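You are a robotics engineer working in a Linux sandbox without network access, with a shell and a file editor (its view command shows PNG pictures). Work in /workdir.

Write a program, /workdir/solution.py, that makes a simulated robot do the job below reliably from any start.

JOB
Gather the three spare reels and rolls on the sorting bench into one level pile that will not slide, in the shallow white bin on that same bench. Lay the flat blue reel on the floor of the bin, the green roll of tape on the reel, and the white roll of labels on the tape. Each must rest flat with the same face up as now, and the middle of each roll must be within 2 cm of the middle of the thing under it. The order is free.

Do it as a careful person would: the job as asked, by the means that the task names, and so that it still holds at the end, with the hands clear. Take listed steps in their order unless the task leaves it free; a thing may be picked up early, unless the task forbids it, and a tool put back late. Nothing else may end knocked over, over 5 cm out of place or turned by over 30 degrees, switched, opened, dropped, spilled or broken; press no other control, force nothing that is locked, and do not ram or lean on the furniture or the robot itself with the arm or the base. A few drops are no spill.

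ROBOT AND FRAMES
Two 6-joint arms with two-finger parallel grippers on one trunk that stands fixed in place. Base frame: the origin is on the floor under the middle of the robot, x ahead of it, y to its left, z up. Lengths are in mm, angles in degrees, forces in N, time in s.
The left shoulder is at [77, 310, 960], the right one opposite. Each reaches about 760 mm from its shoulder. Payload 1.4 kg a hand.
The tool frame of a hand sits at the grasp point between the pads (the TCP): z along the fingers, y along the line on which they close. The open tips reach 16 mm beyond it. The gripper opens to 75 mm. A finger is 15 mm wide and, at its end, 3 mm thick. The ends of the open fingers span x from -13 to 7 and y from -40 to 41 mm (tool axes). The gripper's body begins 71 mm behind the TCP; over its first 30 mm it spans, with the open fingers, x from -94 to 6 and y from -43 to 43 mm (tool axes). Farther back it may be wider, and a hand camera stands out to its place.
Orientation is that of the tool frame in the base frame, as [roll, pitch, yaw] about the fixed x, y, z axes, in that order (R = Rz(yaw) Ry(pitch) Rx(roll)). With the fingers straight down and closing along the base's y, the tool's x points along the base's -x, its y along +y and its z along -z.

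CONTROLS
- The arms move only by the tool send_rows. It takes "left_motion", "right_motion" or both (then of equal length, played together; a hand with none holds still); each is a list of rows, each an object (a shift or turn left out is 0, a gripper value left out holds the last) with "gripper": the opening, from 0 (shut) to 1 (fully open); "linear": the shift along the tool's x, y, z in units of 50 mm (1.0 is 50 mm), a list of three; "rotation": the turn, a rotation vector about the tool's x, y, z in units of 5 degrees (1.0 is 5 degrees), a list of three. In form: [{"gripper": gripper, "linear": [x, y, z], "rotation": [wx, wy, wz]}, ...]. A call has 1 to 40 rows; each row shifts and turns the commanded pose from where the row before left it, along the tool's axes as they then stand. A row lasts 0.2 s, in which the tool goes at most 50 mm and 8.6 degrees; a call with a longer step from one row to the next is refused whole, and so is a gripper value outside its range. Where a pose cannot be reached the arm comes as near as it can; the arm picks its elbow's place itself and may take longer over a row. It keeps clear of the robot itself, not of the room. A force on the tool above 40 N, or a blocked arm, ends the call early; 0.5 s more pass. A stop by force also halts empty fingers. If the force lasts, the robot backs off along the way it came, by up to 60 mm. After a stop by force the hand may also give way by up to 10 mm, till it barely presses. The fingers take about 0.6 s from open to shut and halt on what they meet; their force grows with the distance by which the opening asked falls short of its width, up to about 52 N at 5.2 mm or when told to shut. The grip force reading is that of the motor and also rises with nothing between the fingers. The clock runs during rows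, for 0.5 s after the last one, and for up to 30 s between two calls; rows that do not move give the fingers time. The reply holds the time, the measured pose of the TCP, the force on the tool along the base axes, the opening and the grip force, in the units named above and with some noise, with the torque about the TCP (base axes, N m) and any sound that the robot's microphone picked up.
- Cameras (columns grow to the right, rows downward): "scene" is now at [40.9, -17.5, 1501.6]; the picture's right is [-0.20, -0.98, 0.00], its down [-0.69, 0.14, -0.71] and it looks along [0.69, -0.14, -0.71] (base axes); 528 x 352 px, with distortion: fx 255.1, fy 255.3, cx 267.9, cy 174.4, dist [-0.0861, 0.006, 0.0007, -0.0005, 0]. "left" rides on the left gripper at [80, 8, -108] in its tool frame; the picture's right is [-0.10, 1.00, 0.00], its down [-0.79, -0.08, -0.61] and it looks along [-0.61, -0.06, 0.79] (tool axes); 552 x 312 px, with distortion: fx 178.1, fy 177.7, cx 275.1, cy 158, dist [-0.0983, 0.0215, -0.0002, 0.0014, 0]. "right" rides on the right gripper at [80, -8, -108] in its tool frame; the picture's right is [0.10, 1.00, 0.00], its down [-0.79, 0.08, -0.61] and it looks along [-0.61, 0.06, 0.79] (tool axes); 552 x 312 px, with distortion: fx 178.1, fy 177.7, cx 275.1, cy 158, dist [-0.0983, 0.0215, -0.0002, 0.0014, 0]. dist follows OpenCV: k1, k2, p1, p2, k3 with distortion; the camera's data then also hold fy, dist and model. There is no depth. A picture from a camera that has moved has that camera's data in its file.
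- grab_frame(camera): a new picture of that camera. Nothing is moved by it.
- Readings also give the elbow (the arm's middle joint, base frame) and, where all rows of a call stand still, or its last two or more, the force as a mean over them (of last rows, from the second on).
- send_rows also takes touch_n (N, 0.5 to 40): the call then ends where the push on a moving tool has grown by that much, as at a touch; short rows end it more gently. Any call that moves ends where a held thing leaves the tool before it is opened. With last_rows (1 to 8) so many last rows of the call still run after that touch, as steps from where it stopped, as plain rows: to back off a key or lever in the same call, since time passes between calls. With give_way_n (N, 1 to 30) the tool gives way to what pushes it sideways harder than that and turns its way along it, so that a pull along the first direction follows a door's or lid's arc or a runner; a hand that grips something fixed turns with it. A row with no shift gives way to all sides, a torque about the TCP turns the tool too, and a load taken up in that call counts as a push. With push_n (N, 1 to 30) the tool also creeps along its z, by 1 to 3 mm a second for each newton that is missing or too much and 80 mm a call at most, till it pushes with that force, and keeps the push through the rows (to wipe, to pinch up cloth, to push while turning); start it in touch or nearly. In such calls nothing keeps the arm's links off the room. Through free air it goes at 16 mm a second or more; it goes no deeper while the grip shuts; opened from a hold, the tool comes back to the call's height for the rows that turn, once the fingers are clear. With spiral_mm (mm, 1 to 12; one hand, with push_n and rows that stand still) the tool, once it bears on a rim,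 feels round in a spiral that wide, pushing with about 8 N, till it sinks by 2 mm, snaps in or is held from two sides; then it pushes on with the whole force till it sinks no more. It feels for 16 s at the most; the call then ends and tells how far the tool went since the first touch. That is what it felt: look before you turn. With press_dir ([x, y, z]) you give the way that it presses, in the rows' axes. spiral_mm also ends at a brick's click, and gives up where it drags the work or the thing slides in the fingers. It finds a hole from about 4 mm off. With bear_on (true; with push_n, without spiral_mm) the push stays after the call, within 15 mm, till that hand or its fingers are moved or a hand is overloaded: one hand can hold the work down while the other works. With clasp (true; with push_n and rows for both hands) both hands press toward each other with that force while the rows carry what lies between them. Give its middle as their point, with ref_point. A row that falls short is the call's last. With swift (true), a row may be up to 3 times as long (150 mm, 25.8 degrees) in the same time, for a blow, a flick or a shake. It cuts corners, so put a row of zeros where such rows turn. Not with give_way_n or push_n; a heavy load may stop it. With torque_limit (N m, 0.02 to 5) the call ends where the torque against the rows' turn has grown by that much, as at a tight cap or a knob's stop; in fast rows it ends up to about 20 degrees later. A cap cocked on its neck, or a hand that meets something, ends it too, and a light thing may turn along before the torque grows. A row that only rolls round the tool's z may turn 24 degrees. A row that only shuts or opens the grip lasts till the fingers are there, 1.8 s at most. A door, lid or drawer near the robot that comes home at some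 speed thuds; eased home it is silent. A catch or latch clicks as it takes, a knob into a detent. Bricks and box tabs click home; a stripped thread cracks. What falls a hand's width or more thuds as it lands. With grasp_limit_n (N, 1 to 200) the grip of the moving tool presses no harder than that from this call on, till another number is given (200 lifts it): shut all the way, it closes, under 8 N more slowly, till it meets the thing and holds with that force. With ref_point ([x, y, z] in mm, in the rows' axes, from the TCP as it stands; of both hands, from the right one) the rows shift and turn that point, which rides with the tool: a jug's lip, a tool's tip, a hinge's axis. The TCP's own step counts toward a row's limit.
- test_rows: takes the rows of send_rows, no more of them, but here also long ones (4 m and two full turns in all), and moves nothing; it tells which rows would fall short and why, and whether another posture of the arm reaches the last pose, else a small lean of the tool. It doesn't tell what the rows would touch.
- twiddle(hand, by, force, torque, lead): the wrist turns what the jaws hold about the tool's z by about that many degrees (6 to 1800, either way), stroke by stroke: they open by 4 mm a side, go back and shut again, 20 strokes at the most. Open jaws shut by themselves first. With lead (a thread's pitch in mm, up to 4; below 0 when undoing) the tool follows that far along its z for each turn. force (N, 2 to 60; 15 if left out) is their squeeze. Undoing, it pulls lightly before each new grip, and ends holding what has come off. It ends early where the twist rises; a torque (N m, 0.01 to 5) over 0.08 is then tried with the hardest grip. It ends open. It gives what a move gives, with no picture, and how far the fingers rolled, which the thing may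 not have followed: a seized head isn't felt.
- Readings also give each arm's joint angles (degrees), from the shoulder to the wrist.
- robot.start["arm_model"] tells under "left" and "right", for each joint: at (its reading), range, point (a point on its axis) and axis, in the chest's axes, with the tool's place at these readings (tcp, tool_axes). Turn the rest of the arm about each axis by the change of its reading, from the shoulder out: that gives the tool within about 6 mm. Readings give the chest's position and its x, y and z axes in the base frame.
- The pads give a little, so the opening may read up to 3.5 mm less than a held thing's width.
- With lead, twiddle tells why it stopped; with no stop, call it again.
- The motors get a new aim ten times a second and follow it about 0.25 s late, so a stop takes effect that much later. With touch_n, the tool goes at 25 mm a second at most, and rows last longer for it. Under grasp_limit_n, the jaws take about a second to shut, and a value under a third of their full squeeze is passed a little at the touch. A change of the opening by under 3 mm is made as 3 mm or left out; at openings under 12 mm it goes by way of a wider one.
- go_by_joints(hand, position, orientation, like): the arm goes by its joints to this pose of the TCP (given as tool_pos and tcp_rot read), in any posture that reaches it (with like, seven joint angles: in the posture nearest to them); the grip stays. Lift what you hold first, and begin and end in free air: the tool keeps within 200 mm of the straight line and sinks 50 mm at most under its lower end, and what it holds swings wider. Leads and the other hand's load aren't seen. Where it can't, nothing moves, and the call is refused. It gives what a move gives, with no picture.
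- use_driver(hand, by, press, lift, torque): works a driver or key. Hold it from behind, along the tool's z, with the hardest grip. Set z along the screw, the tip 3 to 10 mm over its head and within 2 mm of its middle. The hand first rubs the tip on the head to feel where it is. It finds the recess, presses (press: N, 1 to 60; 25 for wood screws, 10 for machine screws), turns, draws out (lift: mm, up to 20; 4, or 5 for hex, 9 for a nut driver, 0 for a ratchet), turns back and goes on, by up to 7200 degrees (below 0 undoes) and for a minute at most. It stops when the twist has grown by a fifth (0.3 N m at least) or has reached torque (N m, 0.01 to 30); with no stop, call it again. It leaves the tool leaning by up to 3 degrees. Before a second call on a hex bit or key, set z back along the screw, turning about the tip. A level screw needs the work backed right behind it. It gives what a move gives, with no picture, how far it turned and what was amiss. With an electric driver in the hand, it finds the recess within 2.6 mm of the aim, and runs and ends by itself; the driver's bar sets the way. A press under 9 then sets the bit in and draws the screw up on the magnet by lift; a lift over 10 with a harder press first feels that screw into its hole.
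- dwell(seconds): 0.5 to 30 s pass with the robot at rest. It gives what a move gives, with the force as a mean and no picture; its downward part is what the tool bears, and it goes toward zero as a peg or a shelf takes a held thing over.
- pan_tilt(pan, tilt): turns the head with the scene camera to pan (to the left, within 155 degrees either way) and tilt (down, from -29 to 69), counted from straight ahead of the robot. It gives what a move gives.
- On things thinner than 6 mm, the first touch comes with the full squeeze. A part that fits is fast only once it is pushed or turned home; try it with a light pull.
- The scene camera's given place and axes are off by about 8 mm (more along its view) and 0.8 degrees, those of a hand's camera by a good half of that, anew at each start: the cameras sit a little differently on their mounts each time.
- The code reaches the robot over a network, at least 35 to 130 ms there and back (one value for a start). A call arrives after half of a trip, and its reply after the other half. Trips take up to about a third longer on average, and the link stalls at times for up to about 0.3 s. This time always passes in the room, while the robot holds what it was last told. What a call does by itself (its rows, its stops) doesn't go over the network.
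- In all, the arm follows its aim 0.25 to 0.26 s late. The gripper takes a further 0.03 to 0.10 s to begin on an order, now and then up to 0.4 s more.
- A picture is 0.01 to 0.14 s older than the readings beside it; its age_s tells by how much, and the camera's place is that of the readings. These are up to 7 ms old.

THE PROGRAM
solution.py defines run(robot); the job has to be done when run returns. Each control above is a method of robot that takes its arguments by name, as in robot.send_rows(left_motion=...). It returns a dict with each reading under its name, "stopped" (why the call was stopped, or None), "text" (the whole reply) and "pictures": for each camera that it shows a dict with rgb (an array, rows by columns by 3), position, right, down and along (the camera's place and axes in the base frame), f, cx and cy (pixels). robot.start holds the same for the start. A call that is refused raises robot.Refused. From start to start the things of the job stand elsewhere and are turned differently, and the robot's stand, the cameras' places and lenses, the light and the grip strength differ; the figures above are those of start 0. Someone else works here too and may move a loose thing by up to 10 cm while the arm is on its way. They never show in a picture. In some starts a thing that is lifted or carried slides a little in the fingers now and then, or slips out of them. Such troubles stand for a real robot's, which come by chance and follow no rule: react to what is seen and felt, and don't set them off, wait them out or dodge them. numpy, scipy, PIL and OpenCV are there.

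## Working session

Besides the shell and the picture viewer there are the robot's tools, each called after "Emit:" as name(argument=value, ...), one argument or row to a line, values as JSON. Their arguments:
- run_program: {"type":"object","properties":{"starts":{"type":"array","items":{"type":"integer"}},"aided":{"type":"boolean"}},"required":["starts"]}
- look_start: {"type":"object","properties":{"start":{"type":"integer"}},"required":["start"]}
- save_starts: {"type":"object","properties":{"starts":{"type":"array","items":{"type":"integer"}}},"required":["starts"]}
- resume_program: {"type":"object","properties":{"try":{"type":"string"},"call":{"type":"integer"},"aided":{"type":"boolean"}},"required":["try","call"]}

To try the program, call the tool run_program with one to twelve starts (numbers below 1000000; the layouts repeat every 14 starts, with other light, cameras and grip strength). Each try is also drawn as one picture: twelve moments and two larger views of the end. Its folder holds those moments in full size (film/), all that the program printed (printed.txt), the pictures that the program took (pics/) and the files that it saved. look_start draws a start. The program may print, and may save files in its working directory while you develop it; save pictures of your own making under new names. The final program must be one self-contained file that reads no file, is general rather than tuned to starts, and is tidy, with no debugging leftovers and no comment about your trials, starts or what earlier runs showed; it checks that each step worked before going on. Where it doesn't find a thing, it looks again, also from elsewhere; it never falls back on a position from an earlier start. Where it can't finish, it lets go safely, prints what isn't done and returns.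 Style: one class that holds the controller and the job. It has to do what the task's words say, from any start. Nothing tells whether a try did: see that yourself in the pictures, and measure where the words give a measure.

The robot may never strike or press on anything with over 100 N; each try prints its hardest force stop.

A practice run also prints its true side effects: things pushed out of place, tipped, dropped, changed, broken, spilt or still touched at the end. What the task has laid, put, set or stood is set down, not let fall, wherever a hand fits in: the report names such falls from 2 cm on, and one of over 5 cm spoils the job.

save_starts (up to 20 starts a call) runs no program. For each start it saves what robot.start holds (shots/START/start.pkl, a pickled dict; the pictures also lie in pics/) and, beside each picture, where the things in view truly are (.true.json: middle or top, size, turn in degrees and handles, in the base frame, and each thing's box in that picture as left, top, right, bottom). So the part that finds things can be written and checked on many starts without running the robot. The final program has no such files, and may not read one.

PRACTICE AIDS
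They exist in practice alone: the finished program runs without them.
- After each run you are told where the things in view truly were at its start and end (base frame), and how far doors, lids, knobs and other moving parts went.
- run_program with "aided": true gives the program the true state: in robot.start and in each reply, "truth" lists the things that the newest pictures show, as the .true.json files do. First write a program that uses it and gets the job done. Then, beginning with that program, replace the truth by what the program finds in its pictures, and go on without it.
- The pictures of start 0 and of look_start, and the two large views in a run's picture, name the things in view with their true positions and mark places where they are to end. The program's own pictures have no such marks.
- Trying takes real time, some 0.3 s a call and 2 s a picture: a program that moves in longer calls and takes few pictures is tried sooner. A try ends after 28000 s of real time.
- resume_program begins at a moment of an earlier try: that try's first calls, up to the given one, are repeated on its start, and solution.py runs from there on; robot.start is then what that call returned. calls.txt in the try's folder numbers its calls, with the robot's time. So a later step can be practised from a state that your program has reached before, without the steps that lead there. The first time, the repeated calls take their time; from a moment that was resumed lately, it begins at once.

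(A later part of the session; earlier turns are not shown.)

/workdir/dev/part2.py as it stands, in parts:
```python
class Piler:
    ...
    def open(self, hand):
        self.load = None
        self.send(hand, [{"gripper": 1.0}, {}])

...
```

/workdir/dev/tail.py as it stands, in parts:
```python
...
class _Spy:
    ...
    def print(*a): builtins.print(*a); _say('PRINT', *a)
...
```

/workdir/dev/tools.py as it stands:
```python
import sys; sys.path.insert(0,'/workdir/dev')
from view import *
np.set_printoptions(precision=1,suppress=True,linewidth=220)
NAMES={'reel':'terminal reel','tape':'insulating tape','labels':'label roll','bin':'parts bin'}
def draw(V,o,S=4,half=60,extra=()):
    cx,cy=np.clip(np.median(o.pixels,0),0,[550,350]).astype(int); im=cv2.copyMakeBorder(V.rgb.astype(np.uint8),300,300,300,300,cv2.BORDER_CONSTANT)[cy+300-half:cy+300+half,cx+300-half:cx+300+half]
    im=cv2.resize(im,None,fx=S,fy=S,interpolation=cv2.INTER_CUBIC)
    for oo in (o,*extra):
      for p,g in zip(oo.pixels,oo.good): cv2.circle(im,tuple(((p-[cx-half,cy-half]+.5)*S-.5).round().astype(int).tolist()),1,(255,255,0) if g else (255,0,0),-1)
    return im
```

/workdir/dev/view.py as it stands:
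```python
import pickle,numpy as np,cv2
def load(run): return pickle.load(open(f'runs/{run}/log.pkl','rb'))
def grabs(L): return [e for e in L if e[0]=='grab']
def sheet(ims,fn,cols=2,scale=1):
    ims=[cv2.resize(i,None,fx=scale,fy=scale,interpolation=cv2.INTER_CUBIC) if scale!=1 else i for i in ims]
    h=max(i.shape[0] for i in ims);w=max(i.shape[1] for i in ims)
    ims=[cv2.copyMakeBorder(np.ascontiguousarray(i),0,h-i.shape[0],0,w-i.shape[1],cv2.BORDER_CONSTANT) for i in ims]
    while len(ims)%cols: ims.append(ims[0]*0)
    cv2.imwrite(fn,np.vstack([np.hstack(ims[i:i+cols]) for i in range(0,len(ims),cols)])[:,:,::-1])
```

```bash
cd /workdir && cat dev/part2.py | tail -n +421; cat dev/tail.py
```

```text
        if not plan.last:
            stand_off = 30 * UP
        elif self.pile:
            stand_off = 55 * UP
        else:
            stand_off = (BIN.height + 25) * UP - 45 * ahead(plan.put)
        self.travel(hand, *self.load_pose(target + stand_off, plan.put))
        view = self.hand_view(hand)
        self.measure_load(view)
        if plan.last:
            target = rise + (self.sight(hand, view, self.pile[-1], target - rise, 45.0) if self.pile
                             else self.sight_bin(hand, view))
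        self.set_down(target, plan.put, anyhow=not plan.last)
        self.tops[kind] = plan.top
        top = self.look_from_above(hand, kind, target, plan.put, plan.tilt)
        self.tops[kind] = self.resting(kind, top - self.drift[hand])
        if plan.last and apart(top, target) < 12 and abs(top[2] - target[2]) < 10:
            self.pile.append(kind)

    def recover(self):
        """After a failed step: put back what is held, open the hands and take them away."""
        if self.load:
            load = self.load
            self.travel(load.hand, *self.load_pose(load.origin + 25 * UP, load.heading))
            self.set_down(load.origin, load.heading, anyhow=True)
        for hand in SIDE:
            if self.gap(hand) < OPENING - 2:
                self.open(hand)
            self.park(hand)

    # ------------------------------------------------------------ the job

    def advance(self, kind):
        """Bring a thing one step nearer to its place in the pile."""
        if kind not in self.tops:
            self.search(kind)
        plan, top = self.approach(kind)
        (self.drag if plan.drag else self.carry)(kind, plan, top)

    def attempt(self, step, *arguments):
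        """Whether a step goes through."""
        try:
            step(*arguments)
        except (RuntimeError, self.robot.Refused) as trouble:
            print(f"Trouble: {trouble}.")
            return False
        return True

    def work(self):
        in_order = False
        for _ in range(MOST_STEPS):
            if not in_order:
                in_order = self.attempt(self.recover) and self.attempt(self.survey)
            elif len(self.pile) < len(ORDER):
                in_order = self.attempt(self.advance, ORDER[len(self.pile)])
        for _ in range(3):
            if self.attempt(self.recover):
                break
        missing = [THINGS[kind].name for kind in ORDER if kind not in self.pile]
        print("Not piled in the white bin: " + ", ".join(missing) + "." if missing else "The pile is in the white bin.")


def run(robot):
    Piler(robot).work()


# ======== development only
import pickle as _pk, time as _tm, traceback as _tb
_LOG = []; _TXT = []; _ST = {'depth': 0, 'truth': {}, 'pic': None, 'npic': 0}
np.set_printoptions(precision=1, suppress=True, linewidth=250)
_NM = {'reel': 'terminal reel', 'tape': 'insulating tape', 'labels': 'label roll', 'bin': 'parts bin'}
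def _say(*a): _TXT.append('  ' * _ST['depth'] + ' '.join(str(x) for x in a))
def _short(v):
    if isinstance(v, np.ndarray):
        if v.shape == (3, 3): return 'R(h%.0f t%.1f r%.1f)' % (np.degrees(np.arctan2(-v[0, 1], v[1, 1])), np.degrees(np.arccos(np.clip(-v[2, 2], -1, 1))), np.degrees(v[2, 1]))
        return str(v) if v.size < 7 else 'arr'
    if isinstance(v, SimpleNamespace):
        if hasattr(v, 'rgb'): return 'view'
        return '{' + ' '.join(f'{k}={_short(x)}' for k, x in vars(v).items()) + '}'
    if isinstance(v, (tuple, list)): return '(' + ', '.join(_short(x) for x in v) + ')'
    if isinstance(v, float): return '%.1f' % v
    return str(v)
class _Spy:
    def __init__(s, r): s.r = r; s.start = r.start; s.Refused = r.Refused; s.n = 0; s.last = r.start
    def __getattr__(s, name):
        def call(**k):
            r = getattr(s.r, name)(**k); s.n += 1
            for t in r.get('truth', []): _ST['truth'][t['name']] = t
            if name == 'grab_frame':
                _ST['npic'] += 1; _ST['pic'] = _ST['npic']
                _LOG.append(('grab', k['camera'], r, s.last, dict(_ST['truth']), _ST['npic']))
                _say('#%d PIC %d %s' % (s.n, _ST['npic'], k['camera']), *['%s%s t%s' % (a, np.array(t['centre']), t['tilt']) for a, b in _NM.items() for t in r.get('truth', []) if t['name'] == b])
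            else:
                s.last = r; _LOG.append((name, k, r))
                for h in SIDE:
                    if h + '_motion' in k:
                        _say('#%d' % s.n, 't%.1f' % r['time'], h[0], len(k[h + '_motion']), 'rows ->', np.array(r[h + '_tool_pos']), 'F', np.array(r[h + '_contact_force']), 'gap', r[h + '_finger_gap'], r[h + '_gripper_force'], r['stopped'] or '', *[x for x in r if 'reach' in x or 'sound' in x or 'heard' in x], *([r['text'][-200:]] if r['stopped'] else []))
            return r
        return call
def _trace(name):
    f = getattr(Piler, name)
    def g(self, *a, **k):
        _say(name, *[_short(x) for x in a]); _ST['depth'] += 1
        try:
            v = f(self, *a, **k)
            if v is not None: _say('=>', _short(v))
            return v
        except Exception as e:
            _say('!!', repr(e)); raise
        finally: _ST['depth'] -= 1
    setattr(Piler, name, g)
for _n in ('rise settle travel park sight track measure_load sight_bin survey plan look_from_above approach pick set_down carry recover drag search inspect hover lower').split():
    if hasattr(Piler, _n): _trace(_n)
_fit = fit_outline
def fit_outline(view, outline, centre, axes, spread, slack=8.0):
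    o = _fit(view, outline, centre, axes, spread, slack)
    what = getattr(outline, 'args', ['bin'])[0]
    _LOG.append(('fit', _ST['pic'], what, o, {k: getattr(view, k) for k in ('origin', 'axes')}, (centre, axes, spread, slack)))
    if (o.quality > .4 and (slack != 8 or what == 'bin')) or spread[0] in (4, 5): _say('fit', what, 'q%.2f' % o.quality, o.centre, 'moved', o.centre - centre, 'n', np.degrees(o.axes[:2, 2]), 'doubt', o.doubt[:4])
    return o
_near = find_near
def find_near(view, kind, top, leeway):
    _LOG.append(('near', _ST['pic'], kind, top, leeway, view.origin, view.axes, np.packbits(view.shown > .5)))
    global _say
    keep = _say; _say = lambda *a: None
    try: o = _near(view, kind, top, leeway)
    finally: _say = keep
    _say('near', kind, 'q%.2f' % o.quality, o.centre, 'n', np.degrees(o.axes[:2, 2]), 'doubt', o.doubt[:4])
    return o
def run(robot):
    import builtins
    global print
    def print(*a): builtins.print(*a); _say('PRINT', *a)
    p = Piler(_Spy(robot))
    try: p.work()
    except Exception: builtins.print(_tb.format_exc()[-900:])
    finally:
        builtins.print('time', p.reading['time'], 'pics', _ST['npic'], 'calls', p.robot.n)
        open('trace.txt', 'w').write('\n'.join(_TXT) + '\n'); _pk.dump(_LOG, open('log.pkl', 'wb'))
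```

```bash
cd /workdir && ls; ls runs 2>/dev/null | tail -30; cat dev/t11.py; cat dev/t8.py; cat dev/t16.py; cat dev/show.py
```

```text
dev
pics
runs
shots
solution.py
start0
002_start1
003_start1
004_start0
004_start10
004_start3
004_start5
005_start3
005_start5
006_start0
006_start10
006_start3
006_start5
007_start1
007_start2
007_start4
007_start6
007_start7
008_start1
008_start2
008_start6
008_start8
008_start9
009_start1
009_start11
009_start12
009_start13
009_start8
from tools import *; from sol import *
import sys,time
class R: pass
def surveyed(run,i=0):
    L=load(run); g=[e for e in grabs(L) if e[1]=='scene'][i]; r=R(); r.start=g[3]; p=Piler(r); p.park=lambda h:None; V=make_view(g[2]['pictures']['scene']); 
    p.take_stock(V,find_bin(V)); return p,V
def topdown(p,V,z=0):
    G=level_grid(MAP_LOW,MAP_HIGH,BENCH+z); im=sample(V.rgb,project(V,G)).astype(np.uint8)
    for d,c in zip((p.fixtures.tall,p.fixtures.low),((255,0,0),(255,255,0))):
        cv2.drawContours(im,cv2.findContours((d==0).astype(np.uint8),cv2.RETR_LIST,1)[0],-1,c,1)
    for k,t in p.tops.items(): cv2.circle(im,tuple(int(v) for v in map_cells(t)[::-1]),int(THINGS[k].radius/2),(255,0,255),1)
    cv2.polylines(im,[np.array(map_cells(bin_points(p.bin)[:4])[::-1]).T.astype(np.int32)],True,(0,255,255),1)
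    return np.ascontiguousarray(im[::-1,::-1])
if __name__=='__main__':
    T=[]
    for run in sys.argv[1:]:
        p,V=surveyed(run); T.append(topdown(p,V)[40:340,100:650])
    sheet(T,'/tmp/h.png',2,1.7)
from t11 import *
for run in sys.argv[1:]:
    t=time.time(); p,V=surveyed(run); print(run,'survey %.1f'%(time.time()-t),p.bin.centre)
    for kind in ORDER:
        for _ in range(4):
            t=time.time(); pl=p.plan(kind); print('  ',kind,p.tops[kind],' '.join(f'{k}={np.round(v,1) if not isinstance(v,(str,bool)) else v}' for k,v in vars(pl).items()),'%.1fs'%(time.time()-t))
            p.tops[kind]=pl.top
            if not pl.drag and pl.last: break
        p.pile.append(kind)
from t11 import *
p,V=surveyed('009_start13'); print(p.bin.centre)
hand='right'; body=hand_points(75)
for kind,z in (('reel',845),('tape',864),('labels',909)):
  for dx in (0,-20):
    top=np.append(p.bin.centre[:2]+[dx,0],z); print(kind,top)
    sw=range(-60,61,15); print('     ',' '.join('%8d'%s for s in sw))
    rise = max(BENCH + BIN.height + 20 + THINGS[kind].height - top[2], 20)
    for tilt in (35,40,45,50):
        row=[]
        for swing in sw:
            heading=to_polar(hand,top)[0]+swing; axes,back=attitude(heading,tilt),-THINGS[kind].run_up*ahead(heading)
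            pos=grasp_position(kind,top,axes); span=max(stretch(hand,pos+s,axes) for s in (0,.5*back+rise*UP))
            row.append('%4.0f/%3.0f'%(p.clearance(np.vstack([pos+s+body@axes.T for s in (0,back)]),{}),min(span,999)))
        print('%5d'%tilt,' '.join(row))
"""show.py run pic[,pic..] [scale] : pictures with their best fits"""
from tools import *
import sys
T=[]
for spec in sys.argv[1:]:
    run,ids=spec.split(':'); L=load(run)
    for i in map(int,ids.split(',')):
        g=[e for e in grabs(L) if e[5]==i][0]; im=g[2]['pictures'][g[1]]['rgb']; S=2
        im=cv2.resize(im,None,fx=S,fy=S,interpolation=cv2.INTER_CUBIC)
        F=[e for e in L if e[0]=='fit' and e[1]==i]; best={}
        for e in F:
            k=str(e[2])
            if k not in best or e[3].quality>=best[k].quality: best[k]=e[3]
        for k,o in best.items():
            for p,ok in zip(o.pixels,o.good): cv2.circle(im,tuple(((p+.5)*S-.5).round().astype(int).tolist()),1,(255,255,0) if ok else (255,0,0),-1)
        im=np.ascontiguousarray(im[:480,190:910] if g[1]!='scene' else im[100:580,170:890])
        cv2.putText(im,f'{run} {i} '+' '.join('%s %.2f'%(k,o.quality) for k,o in best.items()),(4,470),0,.5,(255,255,255),1)
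        T.append(im)
sheet(T,'/tmp/h.png',2 if len(T)<=4 else 3)
```

```bash
cd /workdir && ls runs/009_start1 runs/009_start13; cut -c1-210 runs/009_start1/trace.txt | head -90
```

```text
runs/009_start1:
calls.txt
film
film.png
log.pkl
pics
printed.txt
solution.py
trace.txt

runs/009_start13:
calls.txt
film
film.png
log.pkl
pics
printed.txt
solution.py
trace.txt
recover
  park left
    rise left 1010.0
    #1 t3.4 l 14 rows -> [ 153.1  553.3 1039. ] F [-0.1  0.4  1.3] gap 74.9 0.1 
  park right
    rise right 1010.0
    #2 t9.9 r 30 rows -> [ 152.2 -553.4 1039.1] F [ 2.6 -0.6  1.5] gap 74.9 0.1 
survey
  #4 PIC 1 scene reel[739. 194. 831.] t0 tape[480. 179. 829.] t0 labels[ 637. -314.  842.] t0 bin[510. -44. 845.] t0
  fit bin q1.00 [508.  -34.9 871.3] moved [-2.  -0.9  1.3] n [-0. -0.] doubt [1.2 0.4 1.7 0.3]
  fit reel q0.54 [746.7 203.1 841.8] moved [ 0.2  0.  -0.1] n [0.2 0. ] doubt [1.4 0.7 1.  0.5]
  fit tape q0.48 [483.7 188.5 839.2] moved [-0.1  0.   0.1] n [-0. -0.] doubt [1.  0.7 1.  0.5]
  fit labels q1.00 [ 629.8 -301.9  864.7] moved [ 0.1 -0.1 -0.2] n [ 0.  -0.1] doubt [1.1 0.7 1.  0.5]
  fit labels q0.48 [734.8 -72.8 865. ] moved [-0.  -0.1 -0. ] n [ 0. -0.] doubt [1.6 0.9 1.  0.5]
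approach reel
  plan reel
    => {cost=16.1 hand=left tilt=50 take=-8.0 top=[677.4 212.9 842. ] drag=True}
  park right
  look_from_above left reel [746.7 203.1 842. ] -8.0 50
    travel left [688.1 211.4 930.1] R(h-8 t50.0 r0.0)
      rise left 1038.9
      #5 t18.2 l 26 rows -> [687.  216.  934.1] F [-8.4  1.3 -2.1] gap 74.9 0.0 
    #6 PIC 2 left reel[739. 194. 831.] t0 tape[480. 179. 829.] t0 labels[ 637. -314.  842.] t0 bin[510. -44. 845.] t0
    fit 74.9 q0.92 [ 0.6 -2.2  0.1] moved [ 0.6 -0.2  0.1] n [ 0. -0.] doubt [0.2 0.1 0.7 0. ]
    sight left view reel [746.7 203.1 842. ] 45.0
      near reel q0.81 [740.1 193.1 826.3] n [4.8 1.1] doubt [1.  0.4 0.7 0.6]
      => [749.  195.2 830.7]
    => [749.  195.2 830.7]
  plan reel
    !! RuntimeError('the blue reel cannot be reached')
  !! RuntimeError('the blue reel cannot be reached')
PRINT Trouble: the blue reel cannot be reached.
recover
  park left
    rise left 1010.0
      #7 t20.3 l 5 rows -> [666.7 217.6 996.9] F [-0.4  0.8 -0.8] gap 74.9 0.1 
      #8 t21.3 l 2 rows -> [ 663.6  219.1 1011.6] F [ 2.7 -0.1  0.1] gap 74.9 0.1 
    #9 t26.6 l 24 rows -> [ 151.4  556.1 1041.5] F [1.4 4.9 3.3] gap 74.9 0.1 
  park right
survey
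  #11 PIC 3 scene reel[739. 194. 831.] t0 tape[480. 179. 829.] t0 labels[ 637. -314.  842.] t0 bin[510. -44. 845.] t0
  fit bin q1.00 [507.9 -35.  871.4] moved [-2.1 -1.   1.4] n [-0.  -0.1] doubt [1.2 0.4 1.7 0.3]
  fit reel q0.54 [746.7 203.1 841.8] moved [ 0.2  0.1 -0.1] n [0.2 0. ] doubt [1.4 0.7 1.  0.5]
  fit tape q0.48 [483.7 188.9 839.2] moved [0.1 0.  0.1] n [-0.1 -0. ] doubt [1.  0.7 1.  0.5]
  fit labels q1.00 [ 629.9 -301.9  864.7] moved [ 0.1 -0.1 -0.1] n [ 0.  -0.1] doubt [1.1 0.7 1.  0.5]
  fit labels q0.51 [735.  -72.5 865. ] moved [ 0. -0. -0.] n [ 0. -0.] doubt [1.6 0.9 1.  0.5]
approach reel
  plan reel
    !! RuntimeError('the blue reel cannot be reached')
  !! RuntimeError('the blue reel cannot be reached')
PRINT Trouble: the blue reel cannot be reached.
recover
  park left
  park right
survey
  #13 PIC 4 scene reel[739. 194. 831.] t0 tape[480. 179. 829.] t0 labels[ 637. -314.  842.] t0 bin[510. -44. 845.] t0
  fit bin q1.00 [507.9 -35.  871.3] moved [-2.1 -1.   1.3] n [-0.  -0.1] doubt [1.2 0.4 1.7 0.3]
  fit reel q0.54 [746.8 203.1 841.8] moved [ 0.2  0.  -0.1] n [0.2 0. ] doubt [1.4 0.8 1.  0.5]
  fit tape q0.46 [483.5 188.8 839.2] moved [-0.  -0.1  0.1] n [-0.1 -0. ] doubt [1.  0.7 1.  0.5]
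  fit labels q1.00 [ 629.9 -301.9  864.7] moved [ 0.1 -0.1 -0.1] n [ 0.  -0.1] doubt [1.1 0.7 1.  0.5]
  fit labels q0.51 [735.  -72.6 865. ] moved [ 0.1 -0.2 -0. ] n [ 0. -0.] doubt [1.6 0.9 1.  0.5]
approach reel
  plan reel
    !! RuntimeError('the blue reel cannot be reached')
  !! RuntimeError('the blue reel cannot be reached')
PRINT Trouble: the blue reel cannot be reached.
recover
  park left
  park right
survey
  #15 PIC 5 scene reel[739. 194. 831.] t0 tape[480. 179. 829.] t0 labels[ 637. -314.  842.] t0 bin[510. -44. 845.] t0
  fit bin q1.00 [508.  -35.  871.3] moved [-2.  -1.   1.3] n [-0.  -0.1] doubt [1.2 0.4 1.7 0.3]
  fit reel q0.54 [746.7 203.1 841.8] moved [ 0.2  0.  -0.1] n [0.2 0. ] doubt [1.4 0.8 1.  0.5]
  fit tape q0.49 [483.6 188.8 839.2] moved [ 0.1 -0.   0.1] n [-0. -0.] doubt [1.  0.7 1.  0.5]
  fit labels q1.00 [ 629.9 -301.9  864.7] moved [ 0.1 -0.1 -0.1] n [ 0.  -0.1] doubt [1.1 0.7 1.  0.5]
  fit labels q0.51 [734.9 -72.6 865. ] moved [ 0. -0. -0.] n [ 0. -0.] doubt [1.6 0.9 1.  0.5]
approach reel
  plan reel
    !! RuntimeError('the blue reel cannot be reached')
  !! RuntimeError('the blue reel cannot be reached')
PRINT Trouble: the blue reel cannot be reached.
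recover
  park left
  park right
survey
  #17 PIC 6 scene reel[739. 194. 831.] t0 tape[480. 179. 829.] t0 labels[ 637. -314.  842.] t0 bin[510. -44. 845.] t0
  fit bin q1.00 [508.  -35.  871.3] moved [-2.  -1.   1.3] n [-0.  -0.1] doubt [1.2 0.4 1.7 0.3]
  fit reel q0.55 [746.7 203.1 841.8] moved [ 0.1 -0.  -0.1] n [0.2 0. ] doubt [1.4 0.7 1.  0.5]
  fit tape q0.48 [483.5 188.9 839.2] moved [ 0.  -0.   0.1] n [-0.1 -0. ] doubt [1.  0.7 1.  0.5]
  fit labels q1.00 [ 629.9 -301.9  864.7] moved [ 0.1 -0.1 -0.1] n [ 0.  -0.1] doubt [1.1 0.7 1.  0.5]
```

```bash
cd /workdir && grep -v "^ *fit\|^ *#[0-9]* t" runs/009_start13/trace.txt | cut -c1-200 | head -120; cat dev/tools.py
```

```text
recover
  park left
    rise left 1010.0
  park right
    rise right 1010.0
survey
  #4 PIC 1 scene reel[560. 200. 831.] t0 tape[513. -31. 829.] t0 labels[ 661. -332.  842.] t0 bin[646. -60. 845.] t0
approach reel
  plan reel
    => {cost=1.5 hand=left tilt=25 take=-12.2 top=[500.1 204.6 842. ] drag=True}
  park right
  look_from_above left reel [568.5 189.7 842. ] -12.2 25
    travel left [539.1 196.1 932. ] R(h-12 t25.0 r0.0)
      rise left 1040.2
    #6 PIC 2 left reel[560. 200. 831.] t0 tape[513. -31. 829.] t0 labels[ 661. -332.  842.] t0 bin[646. -60. 845.] t0
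    sight left view reel [568.5 189.7 842. ] 45.0
      near reel q0.96 [554.4 206.3 831. ] n [ 4.3 -2.6] doubt [0.6 0.2 0.9 0.8]
      => [562.2 201.7 832. ]
    => [562.2 201.7 832. ]
  plan reel
    => {cost=1.5 hand=left tilt=25 take=-11.1 top=[499.8 203.2 842. ] drag=True}
  => ({cost=1.5 hand=left tilt=25 take=-11.1 top=[499.8 203.2 842. ] drag=True}, [562.2 201.7 832. ])
drag reel {cost=1.5 hand=left tilt=25 take=-11.1 top=[499.8 203.2 842. ] drag=True} [562.2 201.7 832. ]
  hover left reel [562.2 201.7 832. ] [541.5 205.8 889.5] R(h-11 t25.0 r0.0)
    travel left [541.5 205.8 889.5] R(h-11 t25.0 r0.0)
      rise left 934.6
    #8 PIC 3 left reel[560. 200. 831.] t0 tape[513. -31. 829.] t0 labels[ 661. -332.  842.] t0 bin[646. -60. 845.] t0
    sight left view reel [562.2 201.7 832. ] 25.0
      near reel q0.93 [562.2 204.  834.2] n [ 0.3 -0.2] doubt [0.6 0.2 0.6 0.6]
      => [562.5 203.9 834.3]
    => [562.5 203.9 834.3]
  lower left [541.7 207.9 851.8] R(h-11 t25.0 r0.0) 16.0
    settle left [541.7 207.9 867.8] R(h-11 t25.0 r0.0) (3.5, 3.5, 7)
    => -0.7
  rise left 891.1
  look_from_above left reel [493.5 215.2 832. ] -11.1 25
    travel left [464.  220.9 922. ] R(h-11 t25.0 r0.0)
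      rise left 893.9
    #24 PIC 4 left reel[500. 212. 831.] t0 tape[513. -31. 829.] t0 labels[ 661. -332.  842.] t0 bin[646. -60. 845.] t0
    sight left view reel [493.5 215.2 832. ] 45.0
      near reel q0.94 [502.9 214.3 832.9] n [-0.5 -0.1] doubt [0.8 0.3 0.9 0.8]
      => [502.2 214.1 832.6]
    => [502.2 214.1 832.6]
approach reel
  plan reel
    => {cost=1.5 hand=left tilt=25 take=-11.0 top=[439.7 215.4 842. ] drag=True}
  park right
  look_from_above left reel [502.2 214.1 832. ] -11.0 25
    travel left [472.6 219.8 922. ] R(h-11 t25.0 r0.0)
      rise left 922.3
    #26 PIC 5 left reel[500. 212. 831.] t0 tape[513. -31. 829.] t0 labels[ 661. -332.  842.] t0 bin[646. -60. 845.] t0
    sight left view reel [502.2 214.1 832. ] 45.0
      near reel q0.94 [501.6 213.9 833.1] n [ 0.9 -0.1] doubt [0.7 0.3 0.9 0.8]
      => [503.2 213.7 833.6]
    => [503.2 213.7 833.6]
  plan reel
    => {cost=1.5 hand=left tilt=25 take=-11.0 top=[439.7 215.5 842. ] drag=True}
  => ({cost=1.5 hand=left tilt=25 take=-11.0 top=[439.7 215.5 842. ] drag=True}, [503.2 213.7 833.6])
drag reel {cost=1.5 hand=left tilt=25 take=-11.0 top=[439.7 215.5 842. ] drag=True} [503.2 213.7 833.6]
  hover left reel [503.2 213.7 833.6] [482.4 217.8 891. ] R(h-11 t25.0 r0.0)
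    travel left [482.4 217.8 891. ] R(h-11 t25.0 r0.0)
      rise left 932.3
    #28 PIC 6 left reel[500. 212. 831.] t0 tape[513. -31. 829.] t0 labels[ 661. -332.  842.] t0 bin[646. -60. 845.] t0
    sight left view reel [503.2 213.7 833.6] 25.0
      near reel q0.96 [503.2 215.1 834. ] n [-0.4 -0.3] doubt [0.6 0.2 0.6 0.7]
      => [502.8 214.9 833.9]
    => [502.8 214.9 833.9]
  lower left [482.  218.9 851.3] R(h-11 t25.0 r0.0) 16.0
    settle left [482.  218.9 867.3] R(h-11 t25.0 r0.0) (3.5, 3.5, 7)
    => -0.7
  rise left 890.6
  look_from_above left reel [434.5 227.1 833.6] -11.0 25
    travel left [404.9 232.9 923.5] R(h-11 t25.0 r0.0)
      rise left 890.6
    #44 PIC 7 left reel[441. 225. 831.] t0 tape[513. -31. 829.] t0 labels[ 661. -332.  842.] t0 bin[646. -60. 845.] t0
    sight left view reel [434.5 227.1 833.6] 45.0
      near reel q0.97 [443.  226.6 833.4] n [0.1 0.1] doubt [0.7 0.3 0.8 0.8]
      => [443.1 226.8 833.5]
    => [443.1 226.8 833.5]
approach reel
  plan reel
    => {cost=5.5 hand=right tilt=50 take=83.0 top=[439.8 145.6 842. ] drag=True}
  park left
    rise left 1010.0
  look_from_above right reel [448.3 215.1 842. ] 83.0 50
    travel right [441.1 156.4 930.1] R(h83 t50.0 r0.0)
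      rise right 1040.6
    #48 PIC 8 right reel[441. 225. 831.] t0 tape[513. -31. 829.] t0 labels[ 661. -332.  842.] t0 bin[646. -60. 845.] t0
    sight right view reel [448.3 215.1 842. ] 45.0
      near reel q0.69 [439.4 230.  845. ] n [0.5 0.5] doubt [0.3 1.5 0.8 0.6]
      => [440.3 230.9 845.7]
    => [440.3 230.9 845.7]
  plan reel
    => {cost=6.3 hand=right tilt=55 take=84.4 top=[441.5 145.5 842. ] drag=True}
  => ({cost=6.3 hand=right tilt=55 take=84.4 top=[441.5 145.5 842. ] drag=True}, [440.3 230.9 845.7])
drag reel {cost=6.3 hand=right tilt=55 take=84.4 top=[441.5 145.5 842. ] drag=True} [440.3 230.9 845.7]
  hover right reel [440.3 230.9 845.7] [437.4 201.3 900.6] R(h84 t55.0 r0.0)
    travel right [437.4 201.3 900.6] R(h84 t55.0 r0.0)
      rise right 937.4
    #50 PIC 9 right reel[441. 225. 831.] t0 tape[513. -31. 829.] t0 labels[ 661. -332.  842.] t0 bin[646. -60. 845.] t0
    sight right view reel [440.3 230.9 845.7] 25.0
      near reel q0.54 [439.3 229.5 847.4] n [0.  0.1] doubt [0.2 0.9 0.4 0.6]
      => [439.3 229.6 847.5]
    => [439.3 229.6 847.5]
  lower right [436.4 199.9 862.4] R(h84 t55.0 r0.0) 16.0
    settle right [436.4 199.9 878.4] R(h84 t55.0 r0.0) (3.5, 3.5, 7)
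    => -1.8
  rise right 900.6
  look_from_above right reel [433.5 161.2 845.7] 84.4 55
    travel right [427.1  96.7 933.1] R(h84 t55.0 r0.0)
      rise right 904.9
    #66 PIC 10 right reel[441. 225. 831.] t0 tape[513. -31. 829.] t0 labels[ 661. -332.  842.] t0 bin[646. -60. 845.] t0
    sight right view reel [433.5 161.2 845.7] 45.0
      near reel q0.21 [433.6 196.2 841.8] n [6.2 0.5] doubt [ 1.7 11.6  4.9  1.7]
      !! RuntimeError('the blue reel is not where it was')
    !! RuntimeError('the blue reel is not where it was')
  !! RuntimeError('the blue reel is not where it was')
PRINT Trouble: the blue reel is not where it was.
recover
  park left
import sys; sys.path.insert(0,'/workdir/dev')
from view import *
np.set_printoptions(precision=1,suppress=True,linewidth=220)
NAMES={'reel':'terminal reel','tape':'insulating tape','labels':'label roll','bin':'parts bin'}
def draw(V,o,S=4,half=60,extra=()):
    cx,cy=np.clip(np.median(o.pixels,0),0,[550,350]).astype(int); im=cv2.copyMakeBorder(V.rgb.astype(np.uint8),300,300,300,300,cv2.BORDER_CONSTANT)[cy+300-half:cy+300+half,cx+300-half:cx+300+half]
    im=cv2.resize(im,None,fx=S,fy=S,interpolation=cv2.INTER_CUBIC)
    for oo in (o,*extra):
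      for p,g in zip(oo.pixels,oo.good): cv2.circle(im,tuple(((p-[cx-half,cy-half]+.5)*S-.5).round().astype(int).tolist()),1,(255,255,0) if g else (255,0,0),-1)
    return im
```

```bash
cd /workdir && grep -n "^drag\|^carry\|^PRINT\|^approach" runs/009_start13/trace.txt | cut -c1-170; awk '/^drag reel.*hand=right/{c++} c==1' runs/009_start13/trace.txt | head -40 | cut -c1-170
```

```text
15:approach reel
32:drag reel {cost=1.5 hand=left tilt=25 take=-11.1 top=[499.8 203.2 842. ] drag=True} [562.2 201.7 832. ]
70:approach reel
87:drag reel {cost=1.5 hand=left tilt=25 take=-11.0 top=[439.7 215.5 842. ] drag=True} [503.2 213.7 833.6]
125:approach reel
145:drag reel {cost=6.3 hand=right tilt=55 take=84.4 top=[441.5 145.5 842. ] drag=True} [440.3 230.9 845.7]
184:PRINT Trouble: the blue reel is not where it was.
199:approach reel
216:drag reel {cost=6.3 hand=right tilt=55 take=84.4 top=[441.2 143.7 842. ] drag=True} [439.4 230.8 847. ]
258:PRINT Trouble: the blue reel is not where it was.
273:approach reel
290:carry reel {cost=36.4 hand=left tilt=15 take=-10.6 put=-16.8 top=[480. 160. 842.] last=False drag=False} [442.  228.6 837.2]
354:approach reel
374:carry reel {cost=33.3 hand=right tilt=40 take=48.7 put=7.5 top=[655.4 -69.7 845. ] last=True drag=False} [475.2 172.1 843.9]
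414:PRINT Trouble: the blue reel slipped out of the fingers.
430:approach reel
463:drag reel {cost=1.8 hand=left tilt=25 take=-34.2 top=[433.2 179.5 842. ] drag=True} [484.6 152.5 835.1]
501:approach reel
521:drag reel {cost=4.7 hand=right tilt=45 take=82.6 top=[433.2 106.8 842. ] drag=True} [433.7 189.1 845.1]
562:PRINT Trouble: the blue reel is not where it was.
576:approach reel
593:carry reel {cost=33.6 hand=right tilt=40 take=52.5 put=7.6 top=[655.4 -69.8 845. ] last=True drag=False} [434.1 187.4 843.4]
633:PRINT Trouble: the blue reel slipped out of the fingers.
649:approach reel
666:carry reel {cost=33.6 hand=right tilt=40 take=52.1 put=7.4 top=[655.5 -69.8 845. ] last=True drag=False} [443.  192.6 843.6]
742:approach reel
746:PRINT Trouble: the blue reel cannot be reached.
761:approach reel
765:PRINT Trouble: the blue reel cannot be reached.
777:approach reel
781:PRINT Trouble: the blue reel cannot be reached.
792:approach reel
796:PRINT Trouble: the blue reel cannot be reached.
810:PRINT Not piled in the white bin: blue reel, green tape, white label roll.
drag reel {cost=6.3 hand=right tilt=55 take=84.4 top=[441.5 145.5 842. ] drag=True} [440.3 230.9 845.7]
  hover right reel [440.3 230.9 845.7] [437.4 201.3 900.6] R(h84 t55.0 r0.0)
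    travel right [437.4 201.3 900.6] R(h84 t55.0 r0.0)
      rise right 937.4
      #49 t84.2 r 4 rows -> [433.6 196.8 893.2] F [-4.9 -4.8 -0.4] gap 75.0 0.0 
    #50 PIC 9 right reel[441. 225. 831.] t0 tape[513. -31. 829.] t0 labels[ 661. -332.  842.] t0 bin[646. -60. 845.] t0
    sight right view reel [440.3 230.9 845.7] 25.0
      near reel q0.54 [439.3 229.5 847.4] n [0.  0.1] doubt [0.2 0.9 0.4 0.6]
      => [439.3 229.6 847.5]
    => [439.3 229.6 847.5]
  #51 t88.4 r 2 rows -> [434.7 199.9 893.9] F [ 0.3 -0.2  0.9] gap 0.0 29.6 
  lower right [436.4 199.9 862.4] R(h84 t55.0 r0.0) 16.0
    settle right [436.4 199.9 878.4] R(h84 t55.0 r0.0) (3.5, 3.5, 7)
      #52 t89.7 r 3 rows -> [434.7 201.6 886.7] F [-1.  -0.4  1.8] gap 0.0 29.3 
      #53 t90.7 r 2 rows -> [434.3 199.7 874.1] F [-3.3 -2.8  1.2] gap 0.0 29.7 
    #54 t91.7 r 2 rows -> [434.7 200.3 870.5] F [-0.8 -0.8  1.5] gap 0.0 29.4 
    #55 t92.8 r 2 rows -> [435.3 200.5 865. ] F [-1.1 -1.1  1.2] gap 0.0 29.5 
    #56 t93.8 r 2 rows -> [436.5 202.6 861.9] F [-0.2 -1.4  1.7] gap 0.0 29.1 
    #57 t94.8 r 2 rows -> [438.1 204.1 861.5] F [1.  0.5 3.2] gap 0.0 28.6 
    #58 t95.8 r 2 rows -> [439.7 206.3 861.5] F [-0.2  0.6  3.9] gap 0.0 29.2 
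    #59 t96.9 r 2 rows -> [441.3 207.8 861.1] F [-0.4 -0.7  3.5] gap 0.0 29.1 
    #60 t97.9 r 2 rows -> [442.1 210.  860.6] F [-1.9 -2.3  3.6] gap 0.0 28.8 
    => -1.8
  #61 t100.5 r 10 rows -> [428.9 138.7 839.2] F [ 3.   4.1 -1. ] gap 0.0 28.6 
  rise right 900.6
    #62 t102.2 r 5 rows -> [426.3 133.5 886.1] F [-0.9 -0.5 -2. ] gap 0.0 29.4 
    #63 t103.2 r 2 rows -> [429.4 136.6 902.9] F [ 1.   1.7 -1.5] gap 0.0 29.0 
  #64 t104.6 r 2 rows -> [430.2 136.6 904.9] F [-1.4 -1.  -1.3] gap 75.0 0.0 
  look_from_above right reel [433.5 161.2 845.7] 84.4 55
    travel right [427.1  96.7 933.1] R(h84 t55.0 r0.0)
      rise right 904.9
      #65 t106.0 r 4 rows -> [431.7  99.9 937.2] F [3.6 4.  0.5] gap 75.0 0.0 
    #66 PIC 10 right reel[441. 225. 831.] t0 tape[513. -31. 829.] t0 labels[ 661. -332.  842.] t0 bin[646. -60. 845.] t0
    fit 75.0 q0.75 [4.5 0.2 2.4] moved [ 0.5  0.2 -1.6] n [ 0. -0.] doubt [0.2 0.1 0.6 0. ]
    sight right view reel [433.5 161.2 845.7] 45.0
      near reel q0.21 [433.6 196.2 841.8] n [6.2 0.5] doubt [ 1.7 11.6  4.9  1.7]
      !! RuntimeError('the blue reel is not where it was')
    !! RuntimeError('the blue reel is not where it was')
  !! RuntimeError('the blue reel is not where it was')
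PRINT Trouble: the blue reel is not where it was.
```

View /workdir/runs/009_start1/film.png

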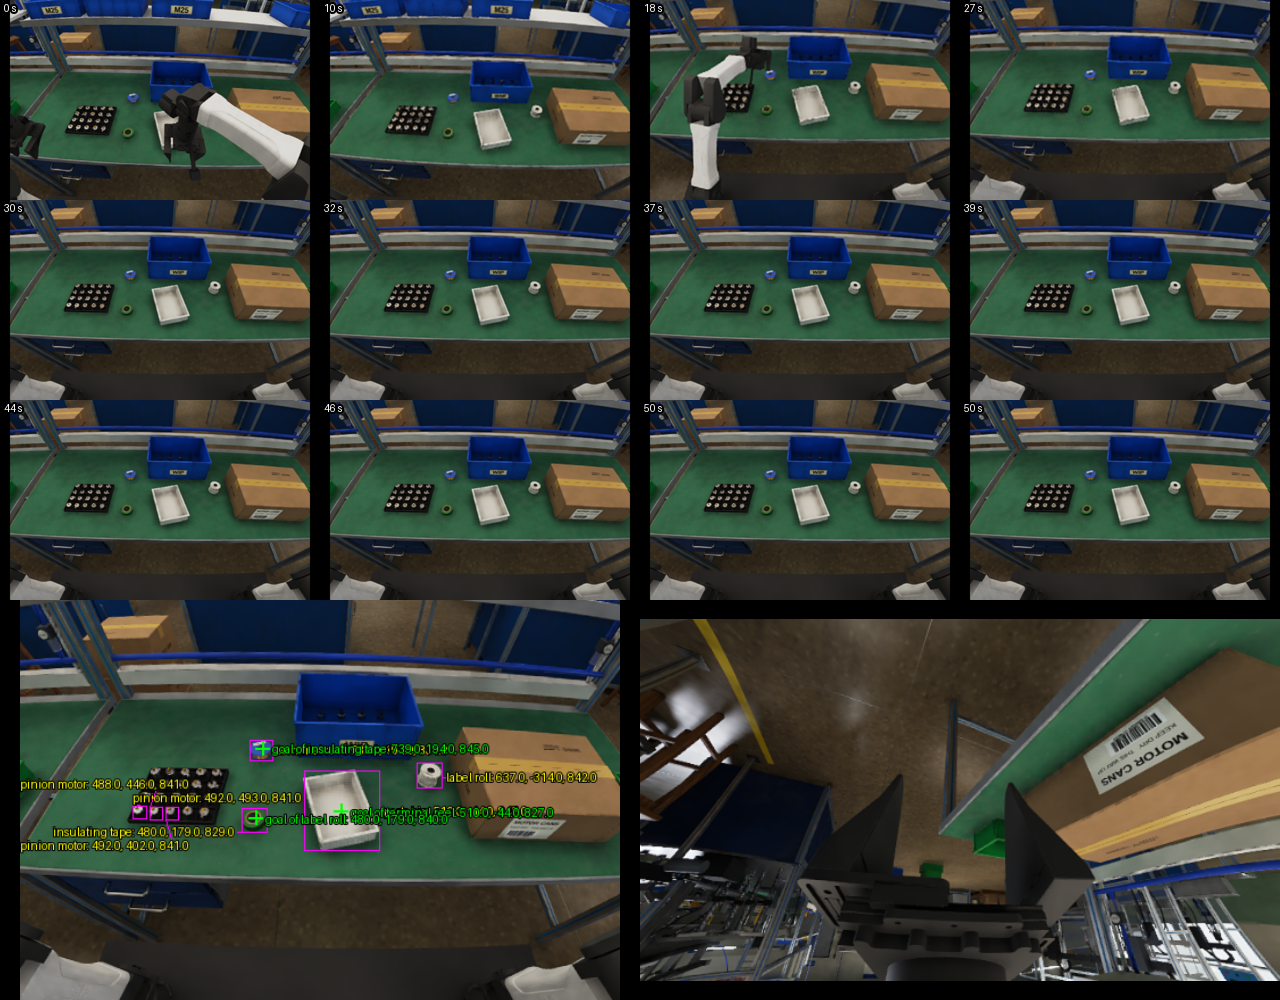

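```bash
cd /workdir && ls shots | tr '\n' ' '; cat > dev/t17.py <<'E'
from tools import *; import json,glob
S={'l':np.array([77,310.]),'r':np.array([77,-310.])}
A={'l':np.array([60,300.]),'r':np.array([60,-300.])}
for s in range(14):
    T={}
    for f in glob.glob(f'/workdir/shots/{s}/**/*.true.json',recursive=True):
        d=json.load(open(f)); d=d if isinstance(d,list) else d.get('things',d)
        for t in d: T[t['name']]=t
    out=[]
    for k,n in NAMES.items():
        if n in T:
            c=np.array(T[n].get('centre')); r=[np.linalg.norm(c[:2]-A[h]) for h in 'lr']
            out.append('%s(%4.0f,%4.0f) r%3.0f/%3.0f'%(k[0],c[0],c[1],*r)+(' y%4.0f'%T[n].get('turn',T[n].get('yaw',0)) if k=='bin' else ''))
        else: out.append(k[0]+' '*21)
    print('%2d'%s,' | '.join(out))
E
python3 dev/t17.py; grep -n "" runs/009_start13/trace.txt | sed -n '43,56p;700,741p' | cut -c1-190
```

```text
0 1 10 11 12 13 2 3 4 5 6 7 8 9  0 r( 592, 223) r538/746 | t( 411, -25) r478/446 | l( 601,-285) r797/541 | b( 630,-104) r699/603 y  89
 1 r( 739, 194) r687/840 | t( 480, 179) r437/637 | l( 637,-314) r843/577 | b( 510, -44) r566/518 y  14
 2 r( 591, 182) r544/717 | t( 366, 207) r320/592 | l( 632,-273) r810/573 | b( 542,-112) r634/517 y 174
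 3 r( 488,  -4) r525/520 | t( 438,-113) r560/422 | l( 410,-402) r784/365 | b( 581,-182) r710/534 y -99
 4 r( 566, 121) r537/658 | t( 446, 260) r388/680 | l( 467,-287) r714/407 | b( 465, -99) r569/452 y 177
 5 r( 572,  94) r552/646 | t( 409, 255) r352/656 | l( 357,-270) r643/299 | b( 439, -76) r534/440 y-158
 6 r( 554, 192) r506/697 | t( 439, 234) r385/655 | l( 501,-193) r661/454 | b( 512, -42) r567/520 y  86
 7 r( 637, 141) r599/726 | t( 406,  42) r432/486 | l( 450,-262) r684/392 | b( 522,-117) r622/497 y 170
 8 r( 531,  89) r516/611 | t( 366, 188) r326/576 | l( 536,-320) r782/476 | b( 465, -74) r551/464 y-159
 9 r( 542, 120) r515/639 | t( 500,   6) r529/536 | l( 396,-167) r575/361 | b( 540,-163) r667/499 y -84
10 r( 479, 254) r422/695 | t( 361, 254) r304/630 | l( 519,-236) r706/463 | b( 410,  36) r438/485 y -91
11 r( 606,  63) r595/656 | t( 382,  40) r414/468 | l( 624,-333) r848/565 | b( 444,-121) r570/424 y -18
12 r( 637, 158) r594/737 | t( 422, 179) r382/600 | l( 396,-345) r727/339 | b( 486, -83) r573/478 y -90
13 r( 560, 200) r510/707 | t( 513, -31) r561/527 | l( 661,-332) r872/602 | b( 646, -60) r688/633 y  91
43:  lower left [541.7 207.9 851.8] R(h-11 t25.0 r0.0) 16.0
44:    settle left [541.7 207.9 867.8] R(h-11 t25.0 r0.0) (3.5, 3.5, 7)
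45:      #10 t25.1 l 3 rows -> [543.3 206.5 872. ] F [-0.5  0.1  1.3] gap 0.0 17.8 
46:    #11 t26.2 l 2 rows -> [544.9 206.4 868.5] F [0.2 0.  1. ] gap 0.0 18.3 
47:    #12 t27.3 l 2 rows -> [543.9 206.9 863.1] F [-6.   0.4  2. ] gap 0.0 18.9 
48:    #13 t28.3 l 2 rows -> [545.1 207.  859.1] F [-0.2  0.   1.3] gap 0.0 18.2 
49:    #14 t29.4 l 2 rows -> [545.1 206.6 853.5] F [ 0.3 -0.4  0.8] gap 0.0 18.0 
50:    #15 t30.4 l 2 rows -> [545.5 206.8 852.1] F [ 2.6 -1.3  4.6] gap 0.0 18.5 
51:    #16 t31.4 l 2 rows -> [546.9 206.2 851.9] F [ 3.8 -1.4  4.5] gap 0.0 18.5 
52:    #17 t32.5 l 2 rows -> [549.7 205.6 851.5] F [ 2.7 -0.5  5.7] gap 0.0 18.2 
53:    #18 t33.5 l 2 rows -> [549.8 205.9 851.1] F [ 2.1 -1.1  9. ] gap 0.0 18.2 
54:    => -0.7
55:  #19 t36.1 l 10 rows -> [503.1 215.8 849.1] F [ 6.1 -1.7  4.2] gap 0.0 18.3 
56:  rise left 891.1
700:      fit reel q0.69 [439.8 195.9 846.5] moved [-1.2 -1.4  0.7] n [ 0.3 -0.7] doubt [0.4 0.6 0.2 0.4]
701:      => [439.8 195.8 846.4]
702:    #233 t378.7 r 2 rows -> [438.7 193.3 847.4] F [-4.5 -5.3  1. ] gap 68.6 25.5 
703:  travel right [602.1 -62.8 922.6] R(h7 t40.1 r-0.7)
704:    rise right 911.4
705:      #234 t380.3 r 5 rows -> [428.9 181.5 893.7] F [ 2.6  3.1 -2.4] gap 68.6 25.2 
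706:      #235 t381.4 r 2 rows -> [428.6 182.  907.9] F [-0.7 -0.1 -1.3] gap 68.6 25.5 
707:    #236 t385.1 r 15 rows -> [602.6 -57.5 920.4] F [7.4 3.7 0.4] gap 68.6 25.0 
708:  #237 PIC 49 right reel[603. -58. 905.] t1 tape[513. -31. 829.] t0 labels[ 661. -332.  842.] t0 bin[646. -60. 845.] t0
709:  measure_load view
710:    fit reel q0.45 [602.3 -57.2 923.6] moved [-3.  -0.1  4.2] n [-6.9 -4.2] doubt [0.8 0.4 0.4 1.1]
711:  sight_bin right view
712:    fit bin q1.00 [646.3 -59.4 872.6] moved [-3.1 -2.8  1. ] n [0.7 0.2] doubt [0.2 0.7 0.2 0.4]
713:    fit bin q1.00 [646.3 -59.4 872.6] moved [-3.1  1.2  1. ] n [0.7 0.2] doubt [0.2 0.7 0.2 0.4]
714:    => [646.3 -59.4 825.6]
715:  set_down [646.3 -59.4 847.6] 7.4
716:    #238 t386.4 r 3 rows -> [588.5 -82.4 940.6] F [-6.8 -2.4 -1.5] gap 68.6 25.1 
717:    lower right [646.2 -60.  844.5] R(h8 t32.6 r-2.7) 3.0
718:      settle right [646.2 -60.  860.5] R(h8 t32.6 r-2.7) (3.5, 3.5, 7)
719:        #239 t388.1 r 8 rows -> [621.5 -70.9 886.5] F [-3.8 -1.1 -0.3] gap 68.6 25.3  right hand out of reach, approached as far as the arm can
720:        #240 t388.9 r 4 rows -> [621.5 -70.8 882.6] F [-3.2 -0.1 -0.8] gap 68.6 25.6  right hand out of reach, approached as far as the arm can
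721:        #241 t389.7 r 4 rows -> [622.3 -70.6 880.3] F [-1.7 -0.6  0.9] gap 68.6 25.4  right hand out of reach, approached as far as the arm can
722:        #242 t390.5 r 4 rows -> [622.5 -70.4 879.6] F [-1.7 -0.5  0.7] gap 68.6 25.2  right hand out of reach, approached as far as the arm can
723:        #243 t391.4 r 4 rows -> [622.1 -70.7 876.8] F [-0.9 -0.7  0. ] gap 68.6 24.6  right hand out of reach, approached as far as the arm can
724:      #244 t392.4 r 2 rows -> [621.8 -70.8 872.5] F [-1.1  0.2  0.6] gap 68.6 25.1 
725:      #245 t393.4 r 2 rows -> [621.3 -70.1 852.8] F [ 5.7  2.  -0.3] gap 68.6 24.7 
726:      #246 t394.4 r 2 rows -> [622.9 -70.2 852.4] F [ 3.4  2.7 -0.6] gap 68.6 24.3 
727:      => 7.9
728:    #247 t395.5 r 2 rows -> [622.8 -70.6 850.7] F [ 3.1  1.2 -1.1] gap 75.0 0.1 
729:    rise right 885.7
730:      #248 t396.9 r 4 rows -> [597.2 -82.4 886.3] F [8.  3.3 0.1] gap 75.0 0.1 
731:  look_from_above right reel [646.3 -59.4 847.6] 7.4 40
732:    travel right [599.  -65.6 936.9] R(h7 t40.0 r0.0)
733:      rise right 918.3
734:        #249 t398.1 r 3 rows -> [588. -85. 917.] F [ 9.3  3.7 -0.1] gap 75.0 0.2 
735:      #250 t399.6 r 4 rows -> [596.3 -68.9 939.2] F [6.6 2.1 0.7] gap 75.0 0.1 
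736:    #251 PIC 50 right reel[622. -72. 835.] t0 tape[513. -31. 829.] t0 labels[ 661. -332.  842.] t0 bin[646. -60. 845.] t0
737:    fit 75.0 q1.00 [4.5 1.1 2.8] moved [ 0.5 -0.9 -1.2] n [ 0. -0.] doubt [0.2 0.1 0.6 0. ]
738:    sight right view reel [646.3 -59.4 847.6] 45.0
739:      near reel q0.56 [622.5 -69.4 846.6] n [ 1.1 -0.2] doubt [1.1 0.3 0.9 0.9]
740:      => [624.3 -69.7 847.2]
741:    => [624.3 -69.7 847.2]
```

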